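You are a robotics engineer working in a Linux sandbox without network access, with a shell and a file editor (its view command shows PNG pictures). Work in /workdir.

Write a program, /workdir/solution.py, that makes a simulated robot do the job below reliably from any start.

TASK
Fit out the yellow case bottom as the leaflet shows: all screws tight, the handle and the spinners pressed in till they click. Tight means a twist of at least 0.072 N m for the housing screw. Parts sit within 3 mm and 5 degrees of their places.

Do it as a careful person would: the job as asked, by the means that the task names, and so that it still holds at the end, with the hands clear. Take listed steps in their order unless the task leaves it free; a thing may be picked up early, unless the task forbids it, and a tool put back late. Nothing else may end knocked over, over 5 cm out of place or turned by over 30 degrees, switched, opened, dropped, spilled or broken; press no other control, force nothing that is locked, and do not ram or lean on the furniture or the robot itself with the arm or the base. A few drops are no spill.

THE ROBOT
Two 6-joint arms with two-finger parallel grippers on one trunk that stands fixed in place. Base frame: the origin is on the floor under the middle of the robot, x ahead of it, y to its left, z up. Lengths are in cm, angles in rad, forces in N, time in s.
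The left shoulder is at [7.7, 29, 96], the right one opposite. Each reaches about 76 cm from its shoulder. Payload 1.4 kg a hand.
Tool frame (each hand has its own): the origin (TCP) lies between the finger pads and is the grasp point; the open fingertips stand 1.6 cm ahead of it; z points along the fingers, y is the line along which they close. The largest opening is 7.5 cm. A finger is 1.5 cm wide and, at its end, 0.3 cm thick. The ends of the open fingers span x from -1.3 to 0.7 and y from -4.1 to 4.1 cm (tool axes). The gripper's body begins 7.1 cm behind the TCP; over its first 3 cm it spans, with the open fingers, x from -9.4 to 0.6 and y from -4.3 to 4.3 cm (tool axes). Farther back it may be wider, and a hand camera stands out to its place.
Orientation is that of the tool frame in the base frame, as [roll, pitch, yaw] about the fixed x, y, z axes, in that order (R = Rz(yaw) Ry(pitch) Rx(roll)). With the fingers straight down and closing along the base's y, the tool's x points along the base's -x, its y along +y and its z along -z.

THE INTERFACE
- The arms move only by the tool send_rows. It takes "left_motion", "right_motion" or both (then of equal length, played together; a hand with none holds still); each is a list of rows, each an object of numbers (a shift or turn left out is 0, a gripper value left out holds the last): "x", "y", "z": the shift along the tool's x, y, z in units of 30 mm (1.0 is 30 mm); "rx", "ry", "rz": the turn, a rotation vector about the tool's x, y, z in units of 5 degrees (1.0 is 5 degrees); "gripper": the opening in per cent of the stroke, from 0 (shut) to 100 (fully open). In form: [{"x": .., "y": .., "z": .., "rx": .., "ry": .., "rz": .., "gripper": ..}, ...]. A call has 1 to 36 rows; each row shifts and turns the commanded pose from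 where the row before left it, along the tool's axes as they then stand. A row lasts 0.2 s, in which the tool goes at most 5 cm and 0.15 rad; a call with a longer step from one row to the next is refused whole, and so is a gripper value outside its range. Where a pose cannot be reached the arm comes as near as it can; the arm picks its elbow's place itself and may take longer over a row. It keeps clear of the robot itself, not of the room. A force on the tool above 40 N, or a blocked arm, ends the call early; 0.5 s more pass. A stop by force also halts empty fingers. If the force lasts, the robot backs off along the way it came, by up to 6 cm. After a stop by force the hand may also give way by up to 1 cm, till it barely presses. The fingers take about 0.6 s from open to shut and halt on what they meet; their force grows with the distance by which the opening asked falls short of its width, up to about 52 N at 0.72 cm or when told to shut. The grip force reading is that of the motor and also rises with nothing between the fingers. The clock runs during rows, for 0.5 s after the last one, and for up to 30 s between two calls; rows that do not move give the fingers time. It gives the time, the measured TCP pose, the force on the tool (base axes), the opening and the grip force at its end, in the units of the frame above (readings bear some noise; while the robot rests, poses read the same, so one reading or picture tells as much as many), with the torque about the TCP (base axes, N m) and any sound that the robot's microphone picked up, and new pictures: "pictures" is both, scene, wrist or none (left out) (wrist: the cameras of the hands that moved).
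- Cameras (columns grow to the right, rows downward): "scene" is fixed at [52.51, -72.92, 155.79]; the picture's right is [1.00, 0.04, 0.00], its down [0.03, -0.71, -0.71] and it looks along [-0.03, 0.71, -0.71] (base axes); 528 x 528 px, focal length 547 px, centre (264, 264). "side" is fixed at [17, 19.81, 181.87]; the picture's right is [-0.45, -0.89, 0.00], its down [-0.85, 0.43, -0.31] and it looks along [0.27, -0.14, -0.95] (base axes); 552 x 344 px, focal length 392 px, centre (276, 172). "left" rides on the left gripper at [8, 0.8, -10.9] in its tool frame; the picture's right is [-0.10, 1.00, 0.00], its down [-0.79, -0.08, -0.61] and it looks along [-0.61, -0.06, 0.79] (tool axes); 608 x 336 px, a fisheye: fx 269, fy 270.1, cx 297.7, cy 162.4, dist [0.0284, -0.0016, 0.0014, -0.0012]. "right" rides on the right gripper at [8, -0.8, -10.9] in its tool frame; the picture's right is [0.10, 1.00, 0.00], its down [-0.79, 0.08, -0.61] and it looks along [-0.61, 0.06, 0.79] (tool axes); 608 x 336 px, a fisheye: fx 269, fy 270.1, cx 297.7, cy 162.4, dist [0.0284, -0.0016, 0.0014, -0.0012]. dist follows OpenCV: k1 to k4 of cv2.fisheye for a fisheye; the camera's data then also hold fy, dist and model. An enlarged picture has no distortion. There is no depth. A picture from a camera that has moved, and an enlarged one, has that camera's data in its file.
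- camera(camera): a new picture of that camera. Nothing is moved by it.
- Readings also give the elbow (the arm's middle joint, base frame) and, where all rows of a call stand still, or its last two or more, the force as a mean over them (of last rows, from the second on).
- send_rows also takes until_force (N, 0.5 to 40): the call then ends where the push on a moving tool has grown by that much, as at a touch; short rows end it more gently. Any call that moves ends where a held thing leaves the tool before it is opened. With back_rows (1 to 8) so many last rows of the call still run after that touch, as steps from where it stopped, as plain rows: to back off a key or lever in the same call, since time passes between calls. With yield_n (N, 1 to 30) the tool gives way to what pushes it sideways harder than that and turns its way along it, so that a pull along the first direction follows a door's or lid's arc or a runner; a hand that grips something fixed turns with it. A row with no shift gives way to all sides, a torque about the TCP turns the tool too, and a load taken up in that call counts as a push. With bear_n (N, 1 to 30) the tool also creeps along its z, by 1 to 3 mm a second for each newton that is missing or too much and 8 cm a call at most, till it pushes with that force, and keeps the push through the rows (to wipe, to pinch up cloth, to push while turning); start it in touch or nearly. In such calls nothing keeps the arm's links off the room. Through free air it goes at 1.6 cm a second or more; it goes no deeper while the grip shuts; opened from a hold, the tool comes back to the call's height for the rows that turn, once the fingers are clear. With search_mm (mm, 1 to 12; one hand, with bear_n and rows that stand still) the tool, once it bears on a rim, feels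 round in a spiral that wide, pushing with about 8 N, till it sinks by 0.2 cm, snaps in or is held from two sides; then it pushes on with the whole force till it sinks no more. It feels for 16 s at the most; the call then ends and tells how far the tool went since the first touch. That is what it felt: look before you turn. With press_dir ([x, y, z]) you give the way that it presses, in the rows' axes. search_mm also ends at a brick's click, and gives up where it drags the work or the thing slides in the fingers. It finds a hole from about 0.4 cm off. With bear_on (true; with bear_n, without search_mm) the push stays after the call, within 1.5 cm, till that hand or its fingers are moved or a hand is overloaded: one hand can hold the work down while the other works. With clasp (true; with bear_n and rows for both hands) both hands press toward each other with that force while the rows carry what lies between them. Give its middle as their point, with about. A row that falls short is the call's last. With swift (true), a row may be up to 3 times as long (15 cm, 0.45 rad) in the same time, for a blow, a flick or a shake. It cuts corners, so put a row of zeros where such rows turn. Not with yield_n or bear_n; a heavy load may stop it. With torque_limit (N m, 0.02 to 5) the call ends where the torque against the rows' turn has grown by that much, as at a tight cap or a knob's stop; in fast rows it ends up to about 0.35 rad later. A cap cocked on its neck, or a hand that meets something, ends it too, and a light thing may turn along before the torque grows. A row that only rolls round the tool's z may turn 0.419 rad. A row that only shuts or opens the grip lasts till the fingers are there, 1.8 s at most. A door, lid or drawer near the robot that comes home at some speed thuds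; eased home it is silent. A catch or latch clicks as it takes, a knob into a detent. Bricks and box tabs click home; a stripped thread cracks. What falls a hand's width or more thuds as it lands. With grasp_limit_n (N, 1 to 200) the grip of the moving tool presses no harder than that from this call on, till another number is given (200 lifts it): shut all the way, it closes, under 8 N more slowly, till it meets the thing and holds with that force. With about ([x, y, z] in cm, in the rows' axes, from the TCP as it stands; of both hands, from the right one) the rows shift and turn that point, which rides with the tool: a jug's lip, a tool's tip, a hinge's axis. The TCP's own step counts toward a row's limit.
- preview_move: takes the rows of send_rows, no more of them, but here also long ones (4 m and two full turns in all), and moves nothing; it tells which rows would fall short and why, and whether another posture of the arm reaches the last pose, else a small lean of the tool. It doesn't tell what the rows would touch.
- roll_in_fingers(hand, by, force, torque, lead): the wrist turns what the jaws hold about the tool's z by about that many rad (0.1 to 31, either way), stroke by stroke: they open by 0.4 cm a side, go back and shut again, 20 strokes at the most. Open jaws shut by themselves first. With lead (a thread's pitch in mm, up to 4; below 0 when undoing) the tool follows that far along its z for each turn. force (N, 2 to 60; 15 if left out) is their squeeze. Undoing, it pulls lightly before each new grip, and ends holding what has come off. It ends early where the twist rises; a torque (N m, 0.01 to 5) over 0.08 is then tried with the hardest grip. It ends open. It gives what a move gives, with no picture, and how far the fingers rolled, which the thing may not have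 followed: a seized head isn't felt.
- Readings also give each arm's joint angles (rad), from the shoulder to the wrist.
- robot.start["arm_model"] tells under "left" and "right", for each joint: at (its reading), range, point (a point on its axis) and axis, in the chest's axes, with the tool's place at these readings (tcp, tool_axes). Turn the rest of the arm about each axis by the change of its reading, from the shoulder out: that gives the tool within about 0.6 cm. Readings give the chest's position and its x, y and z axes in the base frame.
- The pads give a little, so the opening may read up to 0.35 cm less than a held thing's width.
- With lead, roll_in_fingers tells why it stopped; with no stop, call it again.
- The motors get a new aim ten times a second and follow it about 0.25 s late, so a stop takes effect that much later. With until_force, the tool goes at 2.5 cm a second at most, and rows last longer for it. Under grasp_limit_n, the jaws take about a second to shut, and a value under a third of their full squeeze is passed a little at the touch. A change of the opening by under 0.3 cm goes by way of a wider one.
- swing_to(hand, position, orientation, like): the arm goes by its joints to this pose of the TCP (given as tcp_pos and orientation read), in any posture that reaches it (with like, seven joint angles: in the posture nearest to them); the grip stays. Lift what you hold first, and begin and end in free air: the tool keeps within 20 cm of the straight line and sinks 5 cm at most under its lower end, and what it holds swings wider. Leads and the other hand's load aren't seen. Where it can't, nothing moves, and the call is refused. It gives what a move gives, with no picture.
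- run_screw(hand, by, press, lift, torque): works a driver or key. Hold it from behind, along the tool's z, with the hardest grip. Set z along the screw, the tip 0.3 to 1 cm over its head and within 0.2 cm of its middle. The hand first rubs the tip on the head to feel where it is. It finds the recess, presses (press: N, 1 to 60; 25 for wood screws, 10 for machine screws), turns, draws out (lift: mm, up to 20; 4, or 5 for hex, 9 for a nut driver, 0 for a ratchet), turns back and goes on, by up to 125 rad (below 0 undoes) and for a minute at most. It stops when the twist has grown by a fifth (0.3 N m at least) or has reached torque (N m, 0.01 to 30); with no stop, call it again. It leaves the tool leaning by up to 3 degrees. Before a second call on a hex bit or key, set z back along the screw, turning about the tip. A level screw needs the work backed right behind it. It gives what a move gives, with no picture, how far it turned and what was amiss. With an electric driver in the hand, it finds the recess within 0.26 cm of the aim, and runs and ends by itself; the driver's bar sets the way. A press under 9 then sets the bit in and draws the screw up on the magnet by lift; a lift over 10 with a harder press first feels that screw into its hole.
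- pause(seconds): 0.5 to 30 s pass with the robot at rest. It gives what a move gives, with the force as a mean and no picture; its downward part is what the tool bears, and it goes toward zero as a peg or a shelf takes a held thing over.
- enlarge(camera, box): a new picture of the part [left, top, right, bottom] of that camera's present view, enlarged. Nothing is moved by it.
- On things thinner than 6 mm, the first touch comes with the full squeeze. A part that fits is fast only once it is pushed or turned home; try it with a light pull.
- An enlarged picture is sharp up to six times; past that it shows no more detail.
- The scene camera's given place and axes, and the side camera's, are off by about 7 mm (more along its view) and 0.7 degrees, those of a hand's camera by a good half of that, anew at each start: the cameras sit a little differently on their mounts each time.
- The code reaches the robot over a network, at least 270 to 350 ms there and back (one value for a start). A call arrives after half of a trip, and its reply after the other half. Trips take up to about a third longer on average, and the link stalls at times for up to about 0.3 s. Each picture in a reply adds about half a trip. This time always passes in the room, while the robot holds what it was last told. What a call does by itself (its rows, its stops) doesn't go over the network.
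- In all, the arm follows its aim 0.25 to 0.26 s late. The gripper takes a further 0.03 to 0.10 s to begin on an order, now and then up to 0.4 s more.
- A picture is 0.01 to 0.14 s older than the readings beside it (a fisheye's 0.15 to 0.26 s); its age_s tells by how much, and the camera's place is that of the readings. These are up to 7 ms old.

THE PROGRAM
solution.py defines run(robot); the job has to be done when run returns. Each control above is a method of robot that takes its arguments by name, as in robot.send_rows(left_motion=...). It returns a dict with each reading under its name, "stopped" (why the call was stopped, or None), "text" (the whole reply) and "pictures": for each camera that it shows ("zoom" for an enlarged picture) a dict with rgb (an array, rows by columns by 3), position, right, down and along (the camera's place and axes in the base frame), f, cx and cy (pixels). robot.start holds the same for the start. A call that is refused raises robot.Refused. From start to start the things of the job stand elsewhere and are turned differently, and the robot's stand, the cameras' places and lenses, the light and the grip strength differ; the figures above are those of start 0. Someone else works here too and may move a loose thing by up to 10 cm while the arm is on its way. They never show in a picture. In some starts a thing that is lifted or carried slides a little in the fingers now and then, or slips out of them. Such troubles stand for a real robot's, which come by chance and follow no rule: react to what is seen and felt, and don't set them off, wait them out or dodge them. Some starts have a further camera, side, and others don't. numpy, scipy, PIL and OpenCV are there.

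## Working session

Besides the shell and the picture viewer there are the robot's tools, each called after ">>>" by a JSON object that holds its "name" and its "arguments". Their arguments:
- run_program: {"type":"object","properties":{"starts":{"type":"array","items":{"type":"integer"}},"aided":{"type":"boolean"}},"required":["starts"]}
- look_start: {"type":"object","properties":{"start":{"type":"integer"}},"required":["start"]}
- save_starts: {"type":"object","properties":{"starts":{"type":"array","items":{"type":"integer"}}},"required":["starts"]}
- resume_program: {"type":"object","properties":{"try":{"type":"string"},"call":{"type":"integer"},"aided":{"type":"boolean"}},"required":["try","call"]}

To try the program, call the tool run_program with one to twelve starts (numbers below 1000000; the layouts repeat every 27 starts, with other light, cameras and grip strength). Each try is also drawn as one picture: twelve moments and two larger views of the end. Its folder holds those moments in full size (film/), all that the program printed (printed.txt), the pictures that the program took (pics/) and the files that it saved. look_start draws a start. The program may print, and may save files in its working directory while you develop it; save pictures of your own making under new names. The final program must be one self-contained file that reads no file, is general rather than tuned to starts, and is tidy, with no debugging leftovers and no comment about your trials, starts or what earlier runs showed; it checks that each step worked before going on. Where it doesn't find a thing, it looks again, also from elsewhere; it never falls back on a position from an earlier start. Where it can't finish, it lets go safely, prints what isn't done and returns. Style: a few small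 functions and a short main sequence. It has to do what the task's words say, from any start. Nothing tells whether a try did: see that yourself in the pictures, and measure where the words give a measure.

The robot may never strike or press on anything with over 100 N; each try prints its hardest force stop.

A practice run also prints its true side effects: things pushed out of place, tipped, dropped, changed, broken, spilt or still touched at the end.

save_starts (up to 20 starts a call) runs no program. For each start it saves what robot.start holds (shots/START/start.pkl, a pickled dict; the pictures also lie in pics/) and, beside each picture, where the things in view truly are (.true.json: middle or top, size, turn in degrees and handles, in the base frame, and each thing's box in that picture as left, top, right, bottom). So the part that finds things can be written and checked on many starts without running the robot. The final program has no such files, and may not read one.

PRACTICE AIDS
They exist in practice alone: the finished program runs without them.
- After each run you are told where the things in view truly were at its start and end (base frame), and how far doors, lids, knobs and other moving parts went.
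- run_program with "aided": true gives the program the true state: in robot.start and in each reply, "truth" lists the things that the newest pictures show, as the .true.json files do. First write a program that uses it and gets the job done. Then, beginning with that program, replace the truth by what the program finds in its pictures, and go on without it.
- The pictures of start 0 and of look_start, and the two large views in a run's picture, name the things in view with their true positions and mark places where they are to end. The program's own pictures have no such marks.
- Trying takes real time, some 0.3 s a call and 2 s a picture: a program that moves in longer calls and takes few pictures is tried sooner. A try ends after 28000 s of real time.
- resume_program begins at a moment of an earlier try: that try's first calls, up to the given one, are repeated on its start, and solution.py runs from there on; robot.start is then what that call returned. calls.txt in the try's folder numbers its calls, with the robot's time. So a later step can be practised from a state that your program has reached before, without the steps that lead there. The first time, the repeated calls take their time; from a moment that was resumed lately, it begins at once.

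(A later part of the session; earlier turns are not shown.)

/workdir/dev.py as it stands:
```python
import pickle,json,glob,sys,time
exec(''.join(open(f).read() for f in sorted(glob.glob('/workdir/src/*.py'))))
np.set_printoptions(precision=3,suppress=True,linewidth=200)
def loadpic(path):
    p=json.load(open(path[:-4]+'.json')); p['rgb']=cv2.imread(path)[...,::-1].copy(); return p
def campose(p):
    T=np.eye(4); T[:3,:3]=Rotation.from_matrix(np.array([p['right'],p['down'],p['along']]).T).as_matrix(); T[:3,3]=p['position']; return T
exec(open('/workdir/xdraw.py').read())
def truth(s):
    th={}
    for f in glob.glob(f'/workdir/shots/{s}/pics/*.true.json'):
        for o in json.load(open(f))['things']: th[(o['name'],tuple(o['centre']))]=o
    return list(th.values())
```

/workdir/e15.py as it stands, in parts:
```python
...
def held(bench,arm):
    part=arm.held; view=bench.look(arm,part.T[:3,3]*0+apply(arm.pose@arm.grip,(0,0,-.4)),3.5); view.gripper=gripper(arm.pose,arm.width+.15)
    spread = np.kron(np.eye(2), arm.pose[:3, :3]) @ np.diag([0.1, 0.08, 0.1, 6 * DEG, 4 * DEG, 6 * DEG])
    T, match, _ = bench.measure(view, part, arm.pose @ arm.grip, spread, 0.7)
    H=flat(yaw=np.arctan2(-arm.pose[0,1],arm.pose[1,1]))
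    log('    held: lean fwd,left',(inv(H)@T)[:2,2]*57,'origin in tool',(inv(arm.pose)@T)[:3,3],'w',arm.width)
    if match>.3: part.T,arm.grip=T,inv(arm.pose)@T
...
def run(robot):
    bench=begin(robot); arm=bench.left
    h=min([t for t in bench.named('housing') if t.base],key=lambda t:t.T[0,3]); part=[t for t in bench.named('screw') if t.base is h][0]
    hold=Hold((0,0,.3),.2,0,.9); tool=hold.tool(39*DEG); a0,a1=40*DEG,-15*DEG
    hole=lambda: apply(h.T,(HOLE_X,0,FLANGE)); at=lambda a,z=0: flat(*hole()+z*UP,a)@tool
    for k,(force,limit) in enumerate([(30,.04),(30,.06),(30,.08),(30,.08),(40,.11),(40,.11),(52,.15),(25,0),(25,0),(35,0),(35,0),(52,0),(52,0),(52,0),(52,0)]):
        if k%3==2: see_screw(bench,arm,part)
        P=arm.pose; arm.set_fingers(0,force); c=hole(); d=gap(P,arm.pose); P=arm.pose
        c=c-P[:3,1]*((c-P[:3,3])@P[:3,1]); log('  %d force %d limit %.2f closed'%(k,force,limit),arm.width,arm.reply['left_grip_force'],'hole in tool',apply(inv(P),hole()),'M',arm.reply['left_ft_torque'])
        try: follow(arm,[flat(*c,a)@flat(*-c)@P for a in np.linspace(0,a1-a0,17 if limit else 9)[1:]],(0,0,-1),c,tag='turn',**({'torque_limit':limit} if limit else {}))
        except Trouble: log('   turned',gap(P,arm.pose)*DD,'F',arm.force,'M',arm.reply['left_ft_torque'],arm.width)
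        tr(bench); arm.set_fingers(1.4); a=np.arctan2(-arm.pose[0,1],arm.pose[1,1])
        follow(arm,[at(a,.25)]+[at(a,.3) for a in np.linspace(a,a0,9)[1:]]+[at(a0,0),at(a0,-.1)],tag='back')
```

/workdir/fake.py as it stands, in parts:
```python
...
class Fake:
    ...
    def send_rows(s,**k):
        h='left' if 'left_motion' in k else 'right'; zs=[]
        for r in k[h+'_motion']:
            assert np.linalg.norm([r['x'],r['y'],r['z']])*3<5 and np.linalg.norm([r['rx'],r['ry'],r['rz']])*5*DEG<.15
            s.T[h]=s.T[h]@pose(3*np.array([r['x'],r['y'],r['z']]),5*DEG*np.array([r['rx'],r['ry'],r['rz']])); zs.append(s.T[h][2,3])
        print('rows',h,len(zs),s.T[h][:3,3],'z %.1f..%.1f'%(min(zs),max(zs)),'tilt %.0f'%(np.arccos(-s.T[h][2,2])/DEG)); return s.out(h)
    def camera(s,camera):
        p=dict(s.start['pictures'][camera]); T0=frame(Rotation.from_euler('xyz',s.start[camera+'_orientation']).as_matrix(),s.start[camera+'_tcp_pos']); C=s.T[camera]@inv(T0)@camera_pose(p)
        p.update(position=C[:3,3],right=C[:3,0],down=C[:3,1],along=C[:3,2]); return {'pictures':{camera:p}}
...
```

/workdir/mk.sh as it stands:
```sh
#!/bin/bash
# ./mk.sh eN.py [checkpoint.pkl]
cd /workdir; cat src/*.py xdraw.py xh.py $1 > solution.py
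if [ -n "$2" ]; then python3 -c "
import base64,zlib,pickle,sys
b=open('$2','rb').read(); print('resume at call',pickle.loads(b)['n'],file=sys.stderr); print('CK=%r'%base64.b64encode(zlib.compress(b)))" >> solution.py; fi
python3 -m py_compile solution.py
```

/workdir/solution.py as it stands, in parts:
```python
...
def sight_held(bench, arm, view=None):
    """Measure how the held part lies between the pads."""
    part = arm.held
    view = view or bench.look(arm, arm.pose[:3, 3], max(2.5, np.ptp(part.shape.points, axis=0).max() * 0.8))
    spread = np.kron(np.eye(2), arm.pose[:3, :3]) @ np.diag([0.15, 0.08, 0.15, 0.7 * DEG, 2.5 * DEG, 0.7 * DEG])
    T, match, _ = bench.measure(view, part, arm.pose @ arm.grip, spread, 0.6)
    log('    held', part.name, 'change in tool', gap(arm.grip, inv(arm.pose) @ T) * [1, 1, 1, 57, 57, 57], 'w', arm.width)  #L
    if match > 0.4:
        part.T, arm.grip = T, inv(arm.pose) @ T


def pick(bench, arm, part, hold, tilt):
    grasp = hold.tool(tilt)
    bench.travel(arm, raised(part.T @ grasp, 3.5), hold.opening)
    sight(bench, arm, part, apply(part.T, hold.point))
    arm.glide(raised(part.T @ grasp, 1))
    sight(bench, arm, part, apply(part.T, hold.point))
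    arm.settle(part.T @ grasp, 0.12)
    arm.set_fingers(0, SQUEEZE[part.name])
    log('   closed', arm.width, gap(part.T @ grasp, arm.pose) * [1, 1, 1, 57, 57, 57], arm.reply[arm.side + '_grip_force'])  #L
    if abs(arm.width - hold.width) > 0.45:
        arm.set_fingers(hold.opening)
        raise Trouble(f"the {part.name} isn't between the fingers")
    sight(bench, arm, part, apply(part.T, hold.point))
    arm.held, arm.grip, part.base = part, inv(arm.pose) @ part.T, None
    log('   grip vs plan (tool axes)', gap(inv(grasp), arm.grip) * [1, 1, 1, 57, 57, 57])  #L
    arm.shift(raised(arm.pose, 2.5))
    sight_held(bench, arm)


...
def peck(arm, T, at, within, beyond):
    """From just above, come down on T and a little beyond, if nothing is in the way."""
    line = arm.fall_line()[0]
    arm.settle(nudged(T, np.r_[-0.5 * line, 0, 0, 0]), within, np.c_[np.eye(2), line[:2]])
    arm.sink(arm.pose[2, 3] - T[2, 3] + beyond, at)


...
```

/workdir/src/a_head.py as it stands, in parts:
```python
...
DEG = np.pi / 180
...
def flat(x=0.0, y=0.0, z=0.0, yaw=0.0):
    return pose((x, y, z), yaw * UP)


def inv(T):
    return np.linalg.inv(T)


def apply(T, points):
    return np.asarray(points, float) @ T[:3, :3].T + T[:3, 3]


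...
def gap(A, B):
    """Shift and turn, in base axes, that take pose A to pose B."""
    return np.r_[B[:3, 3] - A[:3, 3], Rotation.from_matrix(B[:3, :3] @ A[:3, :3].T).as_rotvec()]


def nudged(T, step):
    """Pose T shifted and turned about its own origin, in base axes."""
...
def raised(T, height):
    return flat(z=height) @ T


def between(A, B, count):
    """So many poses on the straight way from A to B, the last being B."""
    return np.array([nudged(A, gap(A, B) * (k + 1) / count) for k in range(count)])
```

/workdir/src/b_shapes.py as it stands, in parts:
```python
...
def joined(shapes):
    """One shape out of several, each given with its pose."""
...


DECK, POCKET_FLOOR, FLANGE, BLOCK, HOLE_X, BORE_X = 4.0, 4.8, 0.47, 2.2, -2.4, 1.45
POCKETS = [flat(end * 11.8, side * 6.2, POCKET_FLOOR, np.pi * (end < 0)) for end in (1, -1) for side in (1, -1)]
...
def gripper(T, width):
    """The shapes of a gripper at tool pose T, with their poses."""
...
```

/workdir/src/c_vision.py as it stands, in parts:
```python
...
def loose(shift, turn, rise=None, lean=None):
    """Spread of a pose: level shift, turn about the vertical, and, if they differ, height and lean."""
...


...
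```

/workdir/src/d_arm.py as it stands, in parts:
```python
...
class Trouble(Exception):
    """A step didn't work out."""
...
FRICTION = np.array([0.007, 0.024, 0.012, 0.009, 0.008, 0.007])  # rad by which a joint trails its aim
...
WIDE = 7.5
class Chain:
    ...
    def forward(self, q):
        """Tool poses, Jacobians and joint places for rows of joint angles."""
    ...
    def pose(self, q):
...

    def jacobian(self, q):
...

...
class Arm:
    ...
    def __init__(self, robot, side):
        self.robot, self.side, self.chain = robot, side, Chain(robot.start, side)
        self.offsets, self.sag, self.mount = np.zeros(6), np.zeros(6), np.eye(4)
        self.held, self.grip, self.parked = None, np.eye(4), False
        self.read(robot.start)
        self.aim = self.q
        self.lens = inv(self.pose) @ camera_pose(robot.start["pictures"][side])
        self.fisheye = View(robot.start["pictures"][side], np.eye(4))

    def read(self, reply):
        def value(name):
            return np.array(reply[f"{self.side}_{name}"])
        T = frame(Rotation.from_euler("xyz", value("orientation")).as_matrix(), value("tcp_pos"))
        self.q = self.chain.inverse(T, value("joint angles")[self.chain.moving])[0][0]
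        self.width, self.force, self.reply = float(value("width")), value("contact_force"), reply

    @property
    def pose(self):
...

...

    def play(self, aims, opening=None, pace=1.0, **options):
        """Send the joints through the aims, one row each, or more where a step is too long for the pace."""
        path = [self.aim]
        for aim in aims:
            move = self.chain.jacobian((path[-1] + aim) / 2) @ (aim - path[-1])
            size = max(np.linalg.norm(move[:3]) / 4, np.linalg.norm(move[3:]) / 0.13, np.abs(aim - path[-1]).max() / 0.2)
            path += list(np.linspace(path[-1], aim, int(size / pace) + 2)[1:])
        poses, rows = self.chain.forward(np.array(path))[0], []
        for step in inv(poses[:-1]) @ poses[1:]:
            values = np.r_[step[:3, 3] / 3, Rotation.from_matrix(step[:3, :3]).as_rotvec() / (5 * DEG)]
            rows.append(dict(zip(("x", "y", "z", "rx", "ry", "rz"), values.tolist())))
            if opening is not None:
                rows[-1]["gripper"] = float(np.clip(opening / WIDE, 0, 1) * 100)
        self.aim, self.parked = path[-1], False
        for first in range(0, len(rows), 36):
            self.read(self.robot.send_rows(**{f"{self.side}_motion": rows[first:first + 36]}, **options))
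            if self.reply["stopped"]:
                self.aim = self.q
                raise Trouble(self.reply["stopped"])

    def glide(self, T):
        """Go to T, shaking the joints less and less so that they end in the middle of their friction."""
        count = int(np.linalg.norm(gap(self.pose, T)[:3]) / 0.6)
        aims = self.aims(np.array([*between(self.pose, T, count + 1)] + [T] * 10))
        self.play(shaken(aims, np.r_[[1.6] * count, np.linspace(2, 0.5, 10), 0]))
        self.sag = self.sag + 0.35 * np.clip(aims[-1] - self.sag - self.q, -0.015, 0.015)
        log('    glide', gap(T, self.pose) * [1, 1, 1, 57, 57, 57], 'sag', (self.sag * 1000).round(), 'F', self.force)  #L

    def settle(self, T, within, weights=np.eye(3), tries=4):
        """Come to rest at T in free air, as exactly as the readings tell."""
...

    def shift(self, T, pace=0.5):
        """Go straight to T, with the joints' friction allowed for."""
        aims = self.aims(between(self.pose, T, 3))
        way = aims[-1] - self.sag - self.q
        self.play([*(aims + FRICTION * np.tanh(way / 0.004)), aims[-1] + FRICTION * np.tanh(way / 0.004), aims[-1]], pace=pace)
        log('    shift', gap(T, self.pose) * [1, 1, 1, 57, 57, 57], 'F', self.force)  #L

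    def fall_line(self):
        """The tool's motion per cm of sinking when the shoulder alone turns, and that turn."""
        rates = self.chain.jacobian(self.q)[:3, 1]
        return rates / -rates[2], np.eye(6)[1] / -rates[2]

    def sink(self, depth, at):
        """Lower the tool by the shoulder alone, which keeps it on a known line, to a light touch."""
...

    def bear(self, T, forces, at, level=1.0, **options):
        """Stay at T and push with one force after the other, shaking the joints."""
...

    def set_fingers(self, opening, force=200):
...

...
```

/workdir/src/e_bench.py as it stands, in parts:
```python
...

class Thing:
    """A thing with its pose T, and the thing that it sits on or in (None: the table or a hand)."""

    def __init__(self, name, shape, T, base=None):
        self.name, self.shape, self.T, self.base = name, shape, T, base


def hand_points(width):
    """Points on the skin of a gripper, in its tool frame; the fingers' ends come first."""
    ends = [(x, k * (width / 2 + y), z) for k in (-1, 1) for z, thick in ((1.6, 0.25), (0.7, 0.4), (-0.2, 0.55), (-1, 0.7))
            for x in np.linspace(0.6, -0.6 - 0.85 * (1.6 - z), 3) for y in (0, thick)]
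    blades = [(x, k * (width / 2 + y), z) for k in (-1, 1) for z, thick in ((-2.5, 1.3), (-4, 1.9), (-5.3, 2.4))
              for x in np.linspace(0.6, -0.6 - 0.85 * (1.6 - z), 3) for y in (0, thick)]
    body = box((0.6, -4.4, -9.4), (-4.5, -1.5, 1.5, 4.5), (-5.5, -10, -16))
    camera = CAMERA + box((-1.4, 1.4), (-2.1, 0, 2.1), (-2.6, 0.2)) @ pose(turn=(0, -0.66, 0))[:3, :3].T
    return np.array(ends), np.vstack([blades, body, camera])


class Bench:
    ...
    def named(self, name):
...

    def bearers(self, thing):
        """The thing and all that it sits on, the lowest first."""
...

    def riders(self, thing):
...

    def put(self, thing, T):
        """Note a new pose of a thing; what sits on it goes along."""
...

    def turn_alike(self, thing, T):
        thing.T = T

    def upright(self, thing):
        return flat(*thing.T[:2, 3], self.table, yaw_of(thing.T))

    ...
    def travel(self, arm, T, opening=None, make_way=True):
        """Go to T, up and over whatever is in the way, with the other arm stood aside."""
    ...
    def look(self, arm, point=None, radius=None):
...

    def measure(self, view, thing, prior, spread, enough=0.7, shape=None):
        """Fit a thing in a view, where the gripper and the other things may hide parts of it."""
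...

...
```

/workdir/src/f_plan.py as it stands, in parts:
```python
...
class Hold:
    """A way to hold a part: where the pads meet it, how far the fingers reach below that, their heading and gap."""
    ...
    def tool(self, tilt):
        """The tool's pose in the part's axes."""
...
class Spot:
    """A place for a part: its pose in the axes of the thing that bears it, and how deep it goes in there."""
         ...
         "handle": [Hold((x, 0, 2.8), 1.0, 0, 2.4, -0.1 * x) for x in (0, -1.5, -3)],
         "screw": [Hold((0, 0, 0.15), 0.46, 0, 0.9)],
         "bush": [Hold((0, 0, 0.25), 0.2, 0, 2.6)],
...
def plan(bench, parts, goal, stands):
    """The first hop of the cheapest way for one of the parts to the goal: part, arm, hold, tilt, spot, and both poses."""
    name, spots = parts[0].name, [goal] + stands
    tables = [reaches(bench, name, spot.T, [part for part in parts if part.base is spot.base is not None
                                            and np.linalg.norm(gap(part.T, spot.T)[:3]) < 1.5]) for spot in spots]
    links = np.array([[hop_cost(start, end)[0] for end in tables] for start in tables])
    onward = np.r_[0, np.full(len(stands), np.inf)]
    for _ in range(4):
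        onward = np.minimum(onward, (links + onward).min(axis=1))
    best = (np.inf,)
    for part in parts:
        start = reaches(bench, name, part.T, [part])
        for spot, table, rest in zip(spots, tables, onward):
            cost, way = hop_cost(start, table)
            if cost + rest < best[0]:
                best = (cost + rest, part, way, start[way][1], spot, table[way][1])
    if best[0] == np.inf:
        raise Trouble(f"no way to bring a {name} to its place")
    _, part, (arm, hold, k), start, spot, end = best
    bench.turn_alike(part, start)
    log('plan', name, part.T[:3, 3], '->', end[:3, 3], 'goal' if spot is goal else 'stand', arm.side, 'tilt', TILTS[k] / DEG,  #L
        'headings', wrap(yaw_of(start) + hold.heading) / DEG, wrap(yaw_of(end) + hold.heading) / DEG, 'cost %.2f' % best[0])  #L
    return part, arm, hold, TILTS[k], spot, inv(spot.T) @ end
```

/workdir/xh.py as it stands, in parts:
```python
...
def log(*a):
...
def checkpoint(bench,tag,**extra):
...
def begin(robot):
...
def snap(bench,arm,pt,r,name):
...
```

```bash
cd /workdir && cat e11.py; echo ------; cat e12.py | head -30; echo -----; cat e13.py | head -30; echo ------; cat e14.py; echo -----; cat t19.py
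```

```text
def sight(bench, arm, thing, point):
    root, *upper = bench.bearers(thing)
    view = bench.look(arm, point, 7)
    whole = joined([(other.shape, inv(root.T) @ other.T) for other in [root] + bench.riders(root)]) if "rack" in root.name else None
    T, match, _ = bench.measure(view, root, root.T, loose(0.4, 1.5, 0.3, 0.4), 0.8, whole)
    if match < 0.45:
        raise Trouble(f"the {root.name} isn't where it was")
    bench.put(root, T)
    for other in upper:
        close = bench.look(arm, point, 4) if other.name in ("screw", "bush") else view
        T, match, _ = bench.measure(close, other, other.T, loose(0.12, 1.5, 0.03, 0.3), 0.7)
        if match > 0.4:
            bench.put(other, T)
def held(bench,arm):
    part=arm.held; view=bench.look(arm,part.T[:3,3]*0+apply(arm.pose@arm.grip,(0,0,-.4)),3.5); view.gripper=gripper(arm.pose,arm.width+.15)
    spread = np.kron(np.eye(2), arm.pose[:3, :3]) @ np.diag([0.1, 0.08, 0.1, 6 * DEG, 4 * DEG, 6 * DEG])
    T, match, _ = bench.measure(view, part, arm.pose @ arm.grip, spread, 0.7)
    H=flat(yaw=np.arctan2(-arm.pose[0,1],arm.pose[1,1]))
    log('    held: lean fwd,left',(inv(H)@T)[:2,2]*57,'origin in tool',(inv(arm.pose)@T)[:3,3],'w',arm.width)
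    if match>.3: part.T,arm.grip=T,inv(arm.pose)@T
def turn(arm,axis,angle,down,opening=None,rise=0,**o):
    P=arm.pose; n=max(3,int(abs(angle)/0.11))
    poses=np.array([flat(*axis[:2],rise*k/n,angle*k/n)@flat(*-axis[:2])@P for k in range(n+1)])
    aims=arm.aims(poses,(0,0,-down),axis); way=np.gradient(aims,axis=0)
    aims=aims+FRICTION*np.tanh(way/0.002)
    arm.play([*aims,aims[-1]],opening,**o)
    log('    turn %.2f'%angle,gap(poses[-1],arm.pose)*DD,'lag',((aims[-1]-arm.q)*1000).round(),'F',arm.force,'M',arm.reply[arm.side+'_ft_torque'],'w',arm.width)
def run(robot):
    bench=begin(robot); case=bench.named('case')[0]; bench.left.sag*=0
    h=min([t for t in bench.named('housing') if t.base],key=lambda t:t.T[0,3]); bench.put(h,case.T@POCKETS[3])
    goal=Spot(h,flat(HOLE_X,0,1.14),FLANGE)
    part,arm,hold,tilt,spot,tn=plan(bench,bench.named('screw'),goal,[])
    grasp=hold.tool(tilt)
    bench.travel(arm, raised(part.T @ grasp, 3.5), 2.6)
    sight(bench, arm, part, apply(part.T, hold.point))
    arm.glide(raised(part.T @ grasp, 1.2))
    sight(bench, arm, part, apply(part.T, hold.point))
    for k in range(3):
        T=part.T@grasp; line=arm.fall_line()[0]; W=np.diag([.35,1,0])@inv(flat(yaw=yaw_of(part.T)))[:3,:3]@np.r_[np.c_[np.eye(2),line[:2]],[[0,0,0]]]
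        arm.settle(nudged(T, np.r_[-0.5 * line, 0, 0, 0]), 0.05, W, 5)
        arm.sink(arm.pose[2,3]-T[2,3]+0.25,part.T[:3,3])
        sight(bench, arm, part, apply(part.T, hold.point)); e=(inv(part.T)@arm.pose-grasp)[:3,3]; log('  at screw: ahead,left,up',e)
        snap(bench,arm,part.T[:3,3],2,f's0_at{k}')
        if abs(e[1])<.07 and abs(e[0])<.25: break
    P=arm.pose; arm.set_fingers(0,7); log('   closed',arm.width,gap(P,arm.pose)*DD); snap(bench,arm,part.T[:3,3],2,'s1_closed')
    arm.set_fingers(0,30); log('   closed',arm.width,gap(P,arm.pose)*DD); 
    arm.held, arm.grip, part.base = part, inv(arm.pose) @ part.T, None
    snap(bench,arm,part.T[:3,3],2,'s2_closed'); checkpoint(bench,'closed')
    arm.shift(raised(arm.pose,2.5)); held(bench,arm); snap(bench,arm,part.T[:3,3],2,'s3_lift')
    seat=lambda: spot.T@tn@inv(arm.grip)
    bench.travel(arm, raised(seat(), spot.depth + 2)); held(bench,arm)
    arm.glide(raised(seat(), spot.depth + 0.7)); sight(bench,arm,h,spot.T[:3,3]); held(bench,arm)
    snap(bench,arm,spot.T[:3,3],2.5,'s4_hover'); checkpoint(bench,'hover')
    for k in range(4):
        peck(arm,raised(seat(),FLANGE),spot.T[:3,3],0.06,0.6); d=gap(seat(),arm.pose); log('rel seat',d*DD); snap(bench,arm,spot.T[:3,3],2,f's5_peck{k}')
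        arm.bear(arm.pose,[(0,0,-3)]*6,spot.T[:3,3],0.7); d=gap(seat(),arm.pose); log('rel seat',d*DD); snap(bench,arm,spot.T[:3,3],2,f's5_peck{k}b'); checkpoint(bench,f'peck{k}')
        if d[2]<0.2: break
        arm.shift(raised(arm.pose,1.2)); sight(bench,arm,h,spot.T[:3,3]); held(bench,arm)
    tell_truth(bench,['screw'])
------
def sight(bench, arm, thing, point):
    root, *upper = bench.bearers(thing)
    view = bench.look(arm, point, 7)
    whole = joined([(other.shape, inv(root.T) @ other.T) for other in [root] + bench.riders(root)]) if "rack" in root.name else None
    T, match, _ = bench.measure(view, root, root.T, loose(0.4, 1.5, 0.3, 0.4), 0.8, whole)
    if match < 0.45:
        raise Trouble(f"the {root.name} isn't where it was")
    bench.put(root, T)
    for other in upper:
        close = bench.look(arm, point, 4) if other.name in ("screw", "bush") else view
        T, match, _ = bench.measure(close, other, other.T, loose(0.12, 1.5, 0.03, 0.3), 0.7)
        if match > 0.4:
            bench.put(other, T)
def held(bench,arm):
    part=arm.held; view=bench.look(arm,part.T[:3,3]*0+apply(arm.pose@arm.grip,(0,0,-.4)),3.5); view.gripper=gripper(arm.pose,arm.width+.15)
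    spread = np.kron(np.eye(2), arm.pose[:3, :3]) @ np.diag([0.1, 0.08, 0.1, 6 * DEG, 4 * DEG, 6 * DEG])
    T, match, _ = bench.measure(view, part, arm.pose @ arm.grip, spread, 0.7)
    H=flat(yaw=np.arctan2(-arm.pose[0,1],arm.pose[1,1]))
    log('    held: lean fwd,left',(inv(H)@T)[:2,2]*57,'origin in tool',(inv(arm.pose)@T)[:3,3],'w',arm.width)
    if match>.3: part.T,arm.grip=T,inv(arm.pose)@T
def turn(arm,axis,angle,down,opening=None,rise=0,**o):
    P=arm.pose; n=max(3,int(abs(angle)/0.11))
    poses=np.array([flat(*axis[:2],rise*k/n,angle*k/n)@flat(*-axis[:2])@P for k in range(n+1)])
    aims=arm.aims(poses,(0,0,-down),axis); way=np.gradient(aims,axis=0)
    aims=aims+FRICTION*np.tanh(way/0.002)
    arm.play([*aims,aims[-1]],opening,**o)
    log('    turn %.2f'%angle,gap(poses[-1],arm.pose)*DD,'lag',((aims[-1]-arm.q)*1000).round(),'F',arm.force,'M',arm.reply[arm.side+'_ft_torque'],'w',arm.width)

def tr(bench):
    r=bench.robot.camera(camera='left')
-----
def sight(bench, arm, thing, point):
    root, *upper = bench.bearers(thing)
    view = bench.look(arm, point, 7)
    whole = joined([(other.shape, inv(root.T) @ other.T) for other in [root] + bench.riders(root)]) if "rack" in root.name else None
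    T, match, _ = bench.measure(view, root, root.T, loose(0.4, 1.5, 0.3, 0.4), 0.8, whole)
    if match < 0.45:
        raise Trouble(f"the {root.name} isn't where it was")
    bench.put(root, T)
    for other in upper:
        close = bench.look(arm, point, 4) if other.name in ("screw", "bush") else view
        T, match, _ = bench.measure(close, other, other.T, loose(0.12, 1.5, 0.03, 0.3), 0.7)
        if match > 0.4:
            bench.put(other, T)
def held(bench,arm):
    part=arm.held; view=bench.look(arm,part.T[:3,3]*0+apply(arm.pose@arm.grip,(0,0,-.4)),3.5); view.gripper=gripper(arm.pose,arm.width+.15)
    spread = np.kron(np.eye(2), arm.pose[:3, :3]) @ np.diag([0.1, 0.08, 0.1, 6 * DEG, 4 * DEG, 6 * DEG])
    T, match, _ = bench.measure(view, part, arm.pose @ arm.grip, spread, 0.7)
    H=flat(yaw=np.arctan2(-arm.pose[0,1],arm.pose[1,1]))
    log('    held: lean fwd,left',(inv(H)@T)[:2,2]*57,'origin in tool',(inv(arm.pose)@T)[:3,3],'w',arm.width)
    if match>.3: part.T,arm.grip=T,inv(arm.pose)@T
def turn(arm,axis,angle,down,opening=None,rise=0,**o):
    P=arm.pose; n=max(3,int(abs(angle)/0.11))
    poses=np.array([flat(*axis[:2],rise*k/n,angle*k/n)@flat(*-axis[:2])@P for k in range(n+1)])
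    aims=arm.aims(poses,(0,0,-down),axis); way=np.gradient(aims,axis=0)
    aims=aims+FRICTION*np.tanh(way/0.002)
    arm.play([*aims,aims[-1]],opening,**o)
    log('    turn %.2f'%angle,gap(poses[-1],arm.pose)*DD,'lag',((aims[-1]-arm.q)*1000).round(),'F',arm.force,'M',arm.reply[arm.side+'_ft_torque'],'w',arm.width)

def tr(bench):
    r=bench.robot.camera(camera='left')
------
def sight(bench, arm, thing, point):
    root, *upper = bench.bearers(thing)
    view = bench.look(arm, point, 7)
    whole = joined([(other.shape, inv(root.T) @ other.T) for other in [root] + bench.riders(root)]) if "rack" in root.name else None
    T, match, _ = bench.measure(view, root, root.T, loose(0.4, 1.5, 0.3, 0.4), 0.8, whole)
    if match < 0.45:
        raise Trouble(f"the {root.name} isn't where it was")
    bench.put(root, T)
    for other in upper:
        close = bench.look(arm, point, 4) if other.name in ("screw", "bush") else view
        T, match, _ = bench.measure(close, other, other.T, loose(0.12, 1.5, 0.03, 0.3), 0.7)
        if match > 0.4:
            bench.put(other, T)
def held(bench,arm):
    part=arm.held; view=bench.look(arm,part.T[:3,3]*0+apply(arm.pose@arm.grip,(0,0,-.4)),3.5); view.gripper=gripper(arm.pose,arm.width+.15)
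    spread = np.kron(np.eye(2), arm.pose[:3, :3]) @ np.diag([0.1, 0.08, 0.1, 6 * DEG, 4 * DEG, 6 * DEG])
    T, match, _ = bench.measure(view, part, arm.pose @ arm.grip, spread, 0.7)
    H=flat(yaw=np.arctan2(-arm.pose[0,1],arm.pose[1,1]))
    log('    held: lean fwd,left',(inv(H)@T)[:2,2]*57,'origin in tool',(inv(arm.pose)@T)[:3,3],'w',arm.width)
    if match>.3: part.T,arm.grip=T,inv(arm.pose)@T
def turn(arm,axis,angle,down,opening=None,rise=0,**o):
    P=arm.pose; n=max(3,int(abs(angle)/0.11))
    poses=np.array([flat(*axis[:2],rise*k/n,angle*k/n)@flat(*-axis[:2])@P for k in range(n+1)])
    aims=arm.aims(poses,(0,0,-down),axis); way=np.gradient(aims,axis=0)
    aims=aims+FRICTION*np.tanh(way/0.002)
    arm.play([*aims,aims[-1]],opening,**o)
    log('    turn %.2f'%angle,gap(poses[-1],arm.pose)*DD,'lag',((aims[-1]-arm.q)*1000).round(),'F',arm.force,'M',arm.reply[arm.side+'_ft_torque'],'w',arm.width)

def tr(bench):
    r=bench.robot.camera(camera='left')
    for o in r.get('truth',[]):
        if ('screw' in o['name'] and o['centre'][2]>77) or 'case' in o['name']: log('   TRUTH',o['name'],o['centre'],o['yaw'],o['tilt'],o['foot_top_z'])

def see_screw(bench,arm,part):
    h=part.base; hole=apply(h.T,(HOLE_X,0,FLANGE)); sight(bench,arm,h,hole)
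    v=bench.look(arm,hole,3.5); z=(inv(h.T)@part.T)[2,3]
    T,m,_=bench.measure(v,part,h.T@flat(HOLE_X,0,z),loose(.04,1,.2,.3),.7)
    if m>.3: part.T=T
    log('  screw gap %.2f'%((inv(h.T)@T)[2,3]-FLANGE),(inv(h.T)@T)[:2,3]-(HOLE_X,0),'hole in tool',apply(inv(arm.pose),apply(h.T,(HOLE_X,0,FLANGE))))

def follow(arm,poses,forces=(0,0,0),at=None,opening=None,tag='',**o):
    aims=arm.aims(np.array([arm.pose,*poses]),forces,at); way=np.diff(arm.aims(np.array([arm.pose,*poses])),axis=0); lead=[0*FRICTION]
    for w in way: lead.append(np.clip(lead[-1]+w*12,-FRICTION,FRICTION))
    aims=aims+lead
    arm.play([aims[0]+lead[1],*aims[1:]],opening,**o)
    H=flat(yaw=np.arctan2(-arm.pose[0,1],arm.pose[1,1])); d=gap(poses[-1],arm.pose)
    log('    %s t%.0f'%(tag,CLOCK[0]),'ahead,left,up',d[:3]@H[:3,:3],'rot',d[3:]@H[:3,:3]*57,'err',((arm.q+arm.offsets-arm.chain.inverse(poses[-1],arm.q)[0][0])*1000).round(),'lead',(lead[-1]*1000).round(),'F',arm.force,'M',arm.reply[arm.side+'_ft_torque'],'w',arm.width)
def run(robot):
    bench=begin(robot); arm=bench.left
    h=min([t for t in bench.named('housing') if t.base],key=lambda t:t.T[0,3]); part=[t for t in bench.named('screw') if t.base is h][0]
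    arm.bear(arm.pose,[(0,0,0)]*4,None,.7); arm.set_fingers(1.4); arm.shift(raised(arm.pose,1.5))
    part.T=h.T@flat(HOLE_X,0,FLANGE+.4)
    hold=Hold((0,0,.3),.2,0,.9); tool=hold.tool(39*DEG); a0,a1=40*DEG,-15*DEG
    hole=lambda: apply(h.T,(HOLE_X,0,FLANGE)); at=lambda a,z=0: flat(*hole()+z*UP,a)@tool
    bench.travel(arm,at(a0,1.2)); see_screw(bench,arm,part)
    arm.settle(at(a0,.2),.1)
    for k in range(46):
        if k%3==0: see_screw(bench,arm,part); tr(bench)
        if k%6==0: snap(bench,arm,part.T[:3,3],2,f't{k:02d}'); checkpoint(bench,f'st{k}')
        P=arm.pose; arm.set_fingers(0,15); c=hole(); d=gap(P,arm.pose); P=arm.pose
        c=c-P[:3,1]*((c-P[:3,3])@P[:3,1]); log('  %d closed'%k,arm.width,d[:3]@P[:3,:3],'hole in tool',apply(inv(P),hole()))
        follow(arm,[flat(*c,a)@flat(*-c)@P for a in np.linspace(0,a1-a0,9)[1:]],(0,0,-1),c,tag='turn')
        arm.set_fingers(1.4)
        follow(arm,[at(a1,.25)]+[at(a,.3) for a in np.linspace(a1,a0,9)[1:]]+[at(a0,0),at(a0,-.2)],tag='back')
-----
# plan the whole job on the true layouts
exec(open('dev.py').read())
def log(*a): print(*[('%.0f'%x if isinstance(x,float) else np.round(x) if isinstance(x,np.ndarray) else x) for x in a])
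def true_bench(s):
    class R: start=pickle.load(open(f'/workdir/shots/{s}/start.pkl','rb'))
    b=Bench(R); th=truth(s); get=lambda n:[o for o in th if o['name']==n]
    P=lambda o,y=None:flat(*o['centre'][:2],74,(o['yaw'] if y is None else y)*DEG)
    c=get('case bottom')[0]; case=b.add('case',CASE,P(c,c['yaw']%180-180))
    for o in get('wheel housing'): b.add('housing',HOUSING,P(o))
    b.add('handle',HANDLE,P(get('grab handle')[0]) if get('grab handle') else flat(40,28,74,-1.6))
    for o in get('cross screwdriver'): b.add('screwdriver',DRIVER,P(o))
    bs=np.array([o['centre'] for o in get('swivel bush')]); bs=bs[np.argsort(-bs[:,1])]; d=bs[-1]-bs[0]
    r=b.add('bush rack',BUSH_RACK,flat(*bs.mean(0)[:2],74,np.arctan2(d[1],d[0])))
    for T in BUSH_SLOTS: b.add('bush',BUSH,r.T@T,r)
    sc=get('screw rack') or get('housing screw'); r=b.add('screw rack',SCREW_RACK,flat(*(np.mean([o['centre'] for o in sc],axis=0)[:2] if sc else (38,-30)),74,-1.57))
    for T in SCREW_SLOTS: b.add('screw',SCREW,r.T@T,r)
    sp=get('twin spinner'); r=b.add('spinner rack',SPINNER_RACK,flat(*np.mean([o['centre'] for o in sp],axis=0)[:2],74,sp[0]['yaw']*DEG)@flat(-1.35))
    for T in SPINNER_SLOTS: b.add('spinner',SPINNER,r.T@T,r)
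    return b,case
def free(b,name,spots,shape):
    return [s for s in spots if b.clearance(apply(raised(s.T,.2),shape.points[::5])[None],[s.base])[0]>0.1]
def bring(b,parts,goal,stands):
    for hop in range(5):
        part,arm,hold,tilt,spot,turn=plan(b,parts,goal,stands(parts))
        part.T,part.base=spot.T@turn,spot.base; N[0]+=1
        if spot is goal: return part
    raise Trouble('loop')
if __name__=='__main__':
  for s in map(int,sys.argv[1:]):
    print('START',s); b,case=true_bench(s); t=time.time(); N=[0]
    order=[POCKETS[k] for k in (2,3,0,1)]
    try:
        parts=b.named('housing'); H=[]
        def stands(parts):
            sp=[Spot(case,flat(0,y,DECK,a*DEG)) for y in (-5.5,) for a in range(0,360,30)]
            sp+=[Spot(None,flat(x,y,74,a*DEG)) for x,y in((58,36),(50,30),(58,26)) for a in (-90,90)]
            return sp
        for P in order:
            H.append(bring(b,parts,Spot(case,P,.4),stands)); parts.remove(H[-1])
        for name,local,depth in (('screw',flat(HOLE_X,0,1.15),.47),('handle',None,0),('bush',flat(BORE_X,0,BLOCK),1.2),('spinner',flat(BORE_X,0,BLOCK+.4),1.8)):
            parts=b.named(name)
            if name=='handle':
                bring(b,parts,Spot(case,flat(z=DECK),.9),lambda p:[Spot(case,flat(0,-5.5,DECK))]); continue
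            for k,h in enumerate(H):
                def stands(parts):
                    if name=='bush': return [Spot(case,flat(x,-6,DECK+1.2)) for x in(-3,3)]
                    return [Spot(o,local@flat(yaw=a*DEG),depth) for o in H[k:] for a in (range(0,360,30) if name=='spinner' else [0])]
                parts.remove(bring(b,parts,Spot(h,local,depth),stands))
    except Trouble as e: print('TROUBLE',e)
    print('hops',N,'time',time.time()-t)
```

View /workdir/start0/pics/000_scene.png

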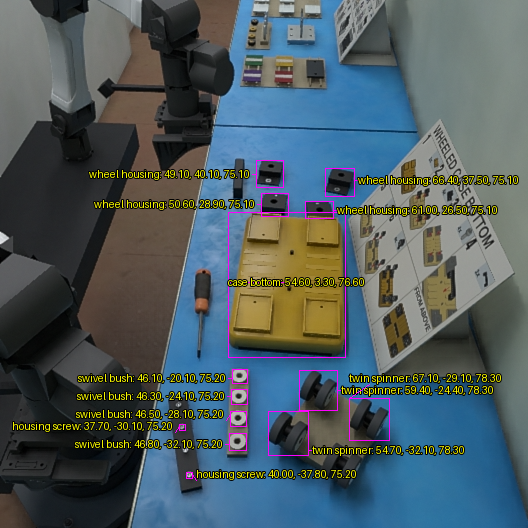

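```bash
cd /workdir && cp -r src src_v1 && python3 - <<'EOF'
import re
p='src/d_arm.py'; s=open(p).read()
s=s.replace('''        self.held, self.grip, self.parked = None, np.eye(4), False
''','''        self.held, self.grip, self.parked, self.clicks = None, np.eye(4), False, 0
''')
s=s.replace('''        self.width, self.force, self.reply = float(value("width")), value("contact_force"), reply
''','''        self.width, self.force, self.reply = float(value("width")), value("contact_force"), reply
        self.clicks += reply["text"].count("click")
''')
old=s[s.index('    def play(self'):s.index('    def glide(self')]
new='''    def play(self, aims, opening=None, pace=1.0, **options):
        """Send the joints through the aims, one row each, or more where a step is too long for the pace."""
        path, openings = [self.aim], []
        for aim, width in zip(aims, np.broadcast_to(opening, len(aims))):
            move = self.chain.jacobian((path[-1] + aim) / 2) @ (aim - path[-1])
            size = max(np.linalg.norm(move[:3]) / 4, np.linalg.norm(move[3:]) / 0.13, np.abs(aim - path[-1]).max() / 0.2)
            path += list(np.linspace(path[-1], aim, int(size / pace) + 2)[1:])
            openings += [width] * (int(size / pace) + 1)
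        poses, rows = self.chain.forward(np.array(path))[0], []
        for step, width in zip(inv(poses[:-1]) @ poses[1:], openings):
            values = np.r_[step[:3, 3] / 3, Rotation.from_matrix(step[:3, :3]).as_rotvec() / (5 * DEG)]
            rows.append(dict(zip(("x", "y", "z", "rx", "ry", "rz"), values.round(6).tolist())))
            if width is not None:
                rows[-1]["gripper"] = float(np.clip(width / WIDE, 0, 1) * 100)
        self.aim, self.parked = path[-1], False
        for first in range(0, len(rows), 36):
            self.read(self.robot.send_rows(**{f"{self.side}_motion": rows[first:first + 36]}, **options))
            if self.reply["stopped"]:
                self.aim = self.q
                raise Trouble(self.reply["stopped"])

'''
s=s.replace(old,new)
old=s[s.index('    def shift(self'):s.index('    def fall_line(self')]
new='''    def leading(self, poses, forces=(0, 0, 0), at=None):
        """Aims that draw the tool from the first pose through the others, running ahead by the joints' friction."""
        leads = [0 * FRICTION]
        for step in np.diff(self.aims(poses), axis=0):
            leads.append(np.clip(leads[-1] + 12 * step, -FRICTION, FRICTION))
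        return self.aims(poses, forces, at) + [leads[1], *leads[1:]]

    def lift(self, height):
        """Go straight up."""
        T = raised(self.pose, height)
        aims = self.leading(np.array([self.pose, *between(self.pose, T, 2 + int(height / 0.7))]))
        self.play([*aims, aims[-1], self.aims(T)[0]], pace=0.5)
        log('    lift', gap(T, self.pose) * [1, 1, 1, 57, 57, 57], 'F', self.force, 'w', self.width)  #L

'''
s=s.replace(old,new)
open(p,'w').write(s)

p='src/e_bench.py'; s=open(p).read()
old=s[s.index('class Thing:'):s.index('def hand_points')]
new='''class Thing:
    """A thing with its pose T, the thing that it sits on or in (None: the table or a hand), and its due pose there."""

    def __init__(self, name, shape, T, base=None):
        self.name, self.shape, self.T, self.base = name, shape, T, base
        self.local = inv(base.T) @ T if base else None


'''
s=s.replace(old,new)
s=s.replace('''    def turn_alike(self, thing, T):
        thing.T = T

''','')
open(p,'w').write(s)
p='src/f_plan.py'; s=open(p).read()
s=s.replace('''    bench.turn_alike(part, start)
''','''    part.local = part.local @ inv(part.T) @ start if part.base else None
    part.T = start
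''')
s=s.replace('"screw": [Hold((0, 0, 0.15), 0.46, 0, 0.9)]','"screw": [Hold((0, 0, 0.2), 0.3, 0, 0.9)]')
open(p,'w').write(s)
EOF
cat > src/g_act.py <<'EOF'


# ---------------------------------------------------------------- picking and placing

SQUEEZE = {"housing": 40, "handle": 50, "screw": 30, "bush": 40, "spinner": 50}
AIM = {"housing": 0.1, "handle": 0.08, "screw": 0.06, "bush": 0.07, "spinner": 0.07}


class Astray(Trouble):
    """A thing isn't where it was thought to be."""

    def __init__(self, thing):
        super().__init__(f"the {thing.name} isn't where it was")
        self.thing = thing


def sight(bench, arm, thing, point, again=False):
    """Measure afresh where a thing is, and all that it sits on, in pictures round a point."""
    root, *upper = bench.bearers(thing)
    view = bench.look(arm, point, 7)
    whole = joined([(other.shape, inv(root.T) @ other.T) for other in [root] + bench.riders(root)]) if "rack" in root.name else None
    prior, spread = (root.T, loose(0.2, 0.6, 0.12, 0.25)) if again else (bench.upright(root), loose(0.5, 1.5, 0.3, 0.4))
    T, match, _ = bench.measure(view, root, prior, spread, 0.65 if root.name == "case" else 0.75, whole)
    if match < 0.45:
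        raise Astray(root)
    bench.put(root, T)
    for other in upper:
        if other.name == "screw":
            view = bench.look(arm, point, 4)
        spread = loose(0.12, 1.5, 0.03, 0.3) if other.name in ("housing", "bush") else loose(0.12, 3, 0.1, 1)
        T, match, _ = bench.measure(view, other, other.base.T @ other.local, spread, 0.6)
        if match > 0.4:
            bench.put(other, T)
    return view


def sight_held(bench, arm, view=None):
    """Measure how the held part lies between the pads."""
    part, small = arm.held, arm.held.name == "screw"
    if small or view is None:
        middle = apply(arm.pose @ arm.grip, (part.shape.low + part.shape.high) / 2)
        view = bench.look(arm, middle, max(3.5, 0.8 * np.max(part.shape.high - part.shape.low)))
    view.gripper = gripper(arm.pose, arm.width + 0.15)
    turns = np.array([6, 4, 6] if small else [1, 3, 1]) * DEG
    spread = np.kron(np.eye(2), arm.pose[:3, :3]) @ np.diag([0.13, 0.08, 0.13, *turns])
    T, match, _ = bench.measure(view, part, arm.pose @ arm.grip, spread, 0.65)
    log('    held', part.name, 'change in tool', gap(arm.grip, inv(arm.pose) @ T) * [1, 1, 1, 57, 57, 57], 'w', arm.width)  #L
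    if match > 0.35:
        part.T, arm.grip = T, inv(arm.pose) @ T


def headroom(part, hold):
    """How far the hand has to rise for its fingers to clear a part that it has let go."""
    return part.shape.high[2] - hold.point[2] + hold.drop + 1


def pick(bench, arm, part, hold, tilt):
    def grasp():
        return part.T @ hold.tool(tilt)
    bench.travel(arm, raised(grasp(), headroom(part, hold) + 1.5), hold.opening + 1)
    sight(bench, arm, part, apply(part.T, hold.point))
    arm.glide(raised(grasp(), max(1, headroom(part, hold) - 1)))
    sight(bench, arm, part, apply(part.T, hold.point), again=True)
    across = np.array([[0.4], [1], [0.6]]) * (part.T @ flat(yaw=hold.heading))[:3, :3].T
    arm.settle(grasp(), AIM[part.name], across)
    arm.set_fingers(0, 7)
    arm.set_fingers(0, SQUEEZE[part.name])
    log('   closed', arm.width, gap(grasp(), arm.pose) * [1, 1, 1, 57, 57, 57], arm.reply[arm.side + '_grip_force'])  #L
    if abs(arm.width - hold.width + 0.1) > 0.35:
        arm.set_fingers(hold.opening)
        raise Trouble(f"the {part.name} isn't between the fingers")
    middle = apply(inv(arm.pose) @ part.T, hold.point)
    arm.held, arm.grip, part.base = part, pose((0, -middle[1], 0)) @ inv(arm.pose) @ part.T, None
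    arm.lift(2.5)
    sight_held(bench, arm)


def peck(arm, T, at, within, beyond):
    """From just above, come down on T and a little beyond, if nothing is in the way."""
    line = arm.fall_line()[0]
    arm.settle(nudged(T, np.r_[-0.5 * line, 0, 0, 0]), within, np.c_[np.eye(2), line[:2]])
    arm.sink(arm.pose[2, 3] - T[2, 3] + beyond, at)


def enter(bench, arm, spot, turn):
    """Start the held part into a spot; gives the tool pose that seats it."""
    def seat():
        return spot.T @ turn @ inv(arm.grip)
    bench.travel(arm, raised(seat(), spot.depth + 3))
    if spot.base:
        sight_held(bench, arm, sight(bench, arm, spot.base, spot.T[:3, 3]))
    for attempt in range(6):
        if spot.depth:
            arm.glide(raised(seat(), spot.depth + 0.8))
            sight_held(bench, arm, sight(bench, arm, spot.base, spot.T[:3, 3], again=True))
        peck(arm, raised(seat(), spot.depth), spot.T[:3, 3], AIM[arm.held.name] if spot.depth else 1, 0.5)
        arm.bear(arm.pose, [(0, 0, -3)] * 6, spot.T[:3, 3], 0.7)
        log('   entered?', gap(seat(), arm.pose) * [1, 1, 1, 57, 57, 57], 'depth', spot.depth)  #L
        if not spot.depth or arm.pose[2, 3] < seat()[2, 3] + spot.depth - 0.22:
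            return seat()
        arm.lift(0.8)
    raise Trouble(f"the {arm.held.name} doesn't go in")


def press(arm, seat, at, most):
    """Push toward the seat, harder whenever that brings nothing, up to so many newtons or till it clicks."""
    force, clicks = 3, arm.clicks
    for _ in range(14):
        before = arm.pose[2, 3]
        arm.bear(raised(seat, before - seat[2, 3] - 0.2), [(0, 0, -force)] * 5, at, 0.7)
        log('   press %.0f N: over seat %.2f' % (force, arm.pose[2, 3] - seat[2, 3]), 'clicks', arm.clicks - clicks)  #L
        if before - arm.pose[2, 3] < 0.15:
            if force >= most or arm.clicks > clicks:
                return
            force = min(most, force + 4)


def release(bench, arm, spot, turn, hold):
    part = arm.held
    arm.bear(arm.pose, [(0, 0, -1)] * 5, spot.T[:3, 3], 0.8)
    arm.held, part.T, part.base, part.local = None, spot.T @ turn, spot.base, spot.local @ turn
    arm.set_fingers(hold.opening)
    arm.lift(headroom(part, hold))
EOF
cat > e16.py <<'EOF'
def tr(bench,names):
    r=bench.robot.camera(camera='scene')
    for o in r.get('truth',[]):
        if any(n in o['name'] for n in names) and (o['centre'][2]>77 and abs(o['centre'][1])<22 or 'case' in o['name']): log('   TRUTH',o['name'],o['centre'],o['yaw'],o['tilt'],o['foot_top_z'])
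def bring(bench,parts,goal,stands,most):
    for hop in range(4):
        part,arm,hold,tilt,spot,turn=plan(bench,parts,goal,stands)
        pick(bench,arm,part,hold,tilt)
        seat=enter(bench,arm,spot,turn); k=bench.robot.n
        checkpoint(bench,f'in{k}')
        press(arm,seat,spot.T[:3,3],most if spot is goal else 3)
        snap(bench,arm,spot.T[:3,3],6,f'p{k}')
        release(bench,arm,spot,turn,hold)
        snap(bench,arm,spot.T[:3,3],6,f'p{k}r')
        tr(bench,[part.name,'case']); checkpoint(bench,f'put{k}')
        if spot is goal: return part
def run(robot):
    bench=begin(robot); case=bench.named('case')[0]; bench.left.sag*=0
    hf,hn=sorted([t for t in bench.named('housing') if t.base],key=lambda t:-t.T[0,3]); bench.put(hn,case.T@POCKETS[3]); bench.put(hf,case.T@POCKETS[2])
    for t in bench.things: t.local=inv(t.base.T)@t.T if t.base else None
    bring(bench,bench.named('handle'),Spot(case,flat(z=DECK),.9),[Spot(case,flat(0,-5.5,DECK))],31)
    parts=bench.named('bush'); B=[]
    for h in (hf,hn):
        B.append(bring(bench,parts,Spot(h,flat(BORE_X,0,BLOCK),1.2),[Spot(case,flat(x,-6,DECK+1.2)) for x in(-3,3)],19)); parts.remove(B[-1]); B[-1].local=flat(BORE_X,0,BLOCK); B[-1].T=h.T@B[-1].local
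    parts=bench.named('spinner')
    for k,b in enumerate(B):
        parts.remove(bring(bench,parts,Spot(b,flat(z=.4),1.8),[Spot(o,flat(z=.4,yaw=a*DEG),1.8) for o in B[k:] for a in range(0,360,30)],31))
EOF
./mk.sh e16.py runs/013_start13/ck_housing3.pkl; cat fake.py | head -60
```

```text
# kinematic stand-in for the robot, to catch slips in the code before a run
import pickle,sys
exec(open('/workdir/solution.py').read())
class Fake:
    class Refused(Exception): pass
    def __init__(s,n):
        s.start=pickle.load(open(f'/workdir/shots/{n}/start.pkl','rb')); s.r=dict(s.start); s.ch={h:Chain(s.start,h) for h in('left','right')}
        s.T={h:frame(Rotation.from_euler('xyz',s.r[h+'_orientation']).as_matrix(),s.r[h+'_tcp_pos']) for h in s.ch}
    def out(s,h):
        q,e=s.ch[h].inverse(s.T[h]); j=np.zeros(7); j[s.ch[h].moving]=q[0]
        if e[0]>0.1: print('short',e)
        s.r.update({h+'_tcp_pos':s.T[h][:3,3].tolist(),h+'_orientation':Rotation.from_matrix(s.T[h][:3,:3]).as_euler('xyz').tolist(),h+'_joint angles':j.tolist(),'text':''}); return dict(s.r)
    def swing_to(s,hand,position,orientation,like): s.T[hand]=frame(Rotation.from_euler('xyz',orientation).as_matrix(),position); print('swing',hand,np.array(position)); return s.out(hand)
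    def send_rows(s,**k):
        h='left' if 'left_motion' in k else 'right'; zs=[]
        for r in k[h+'_motion']:
            assert np.linalg.norm([r['x'],r['y'],r['z']])*3<5 and np.linalg.norm([r['rx'],r['ry'],r['rz']])*5*DEG<.15
            s.T[h]=s.T[h]@pose(3*np.array([r['x'],r['y'],r['z']]),5*DEG*np.array([r['rx'],r['ry'],r['rz']])); zs.append(s.T[h][2,3])
        print('rows',h,len(zs),s.T[h][:3,3],'z %.1f..%.1f'%(min(zs),max(zs)),'tilt %.0f'%(np.arccos(-s.T[h][2,2])/DEG)); return s.out(h)
    def camera(s,camera):
        p=dict(s.start['pictures'][camera]); T0=frame(Rotation.from_euler('xyz',s.start[camera+'_orientation']).as_matrix(),s.start[camera+'_tcp_pos']); C=s.T[camera]@inv(T0)@camera_pose(p)
        p.update(position=C[:3,3],right=C[:3,0],down=C[:3,1],along=C[:3,2]); return {'pictures':{camera:p}}
    def enlarge(s,camera,box): return {'pictures':{'zoom':s.camera(camera)['pictures'][camera]}}
_bf=best_fit
def best_fit(views,shape,prior,spread,enough=0.7,tries=5):
    _best_fit(views,shape,prior,spread,0,0); return prior,0.9,loose(.02,.05)**2
_sf=Arm.set_fingers
def sf(self,o,f=200):
    _sf(self,o,f); self.robot.r.r[self.side+"_width"]=self.width=o or 4.5
Arm.set_fingers=sf
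import sys as _s; _a=_s.argv; _s.argv=["x"]; _n=__name__; __name__="x"; _t=open("/workdir/t19.py").read(); exec(_t[_t.index("def true_bench"):_t.index("def free")]); _d=open("/workdir/dev.py").read(); exec("import glob,json\n"+_d[_d.index("def truth"):]); _s.argv=_a
def survey(b): b.things+=true_bench(int(sys.argv[1]))[0].things[1:]
os.chdir('/tmp'); run(Fake(int(sys.argv[1])))resume at call 109
```

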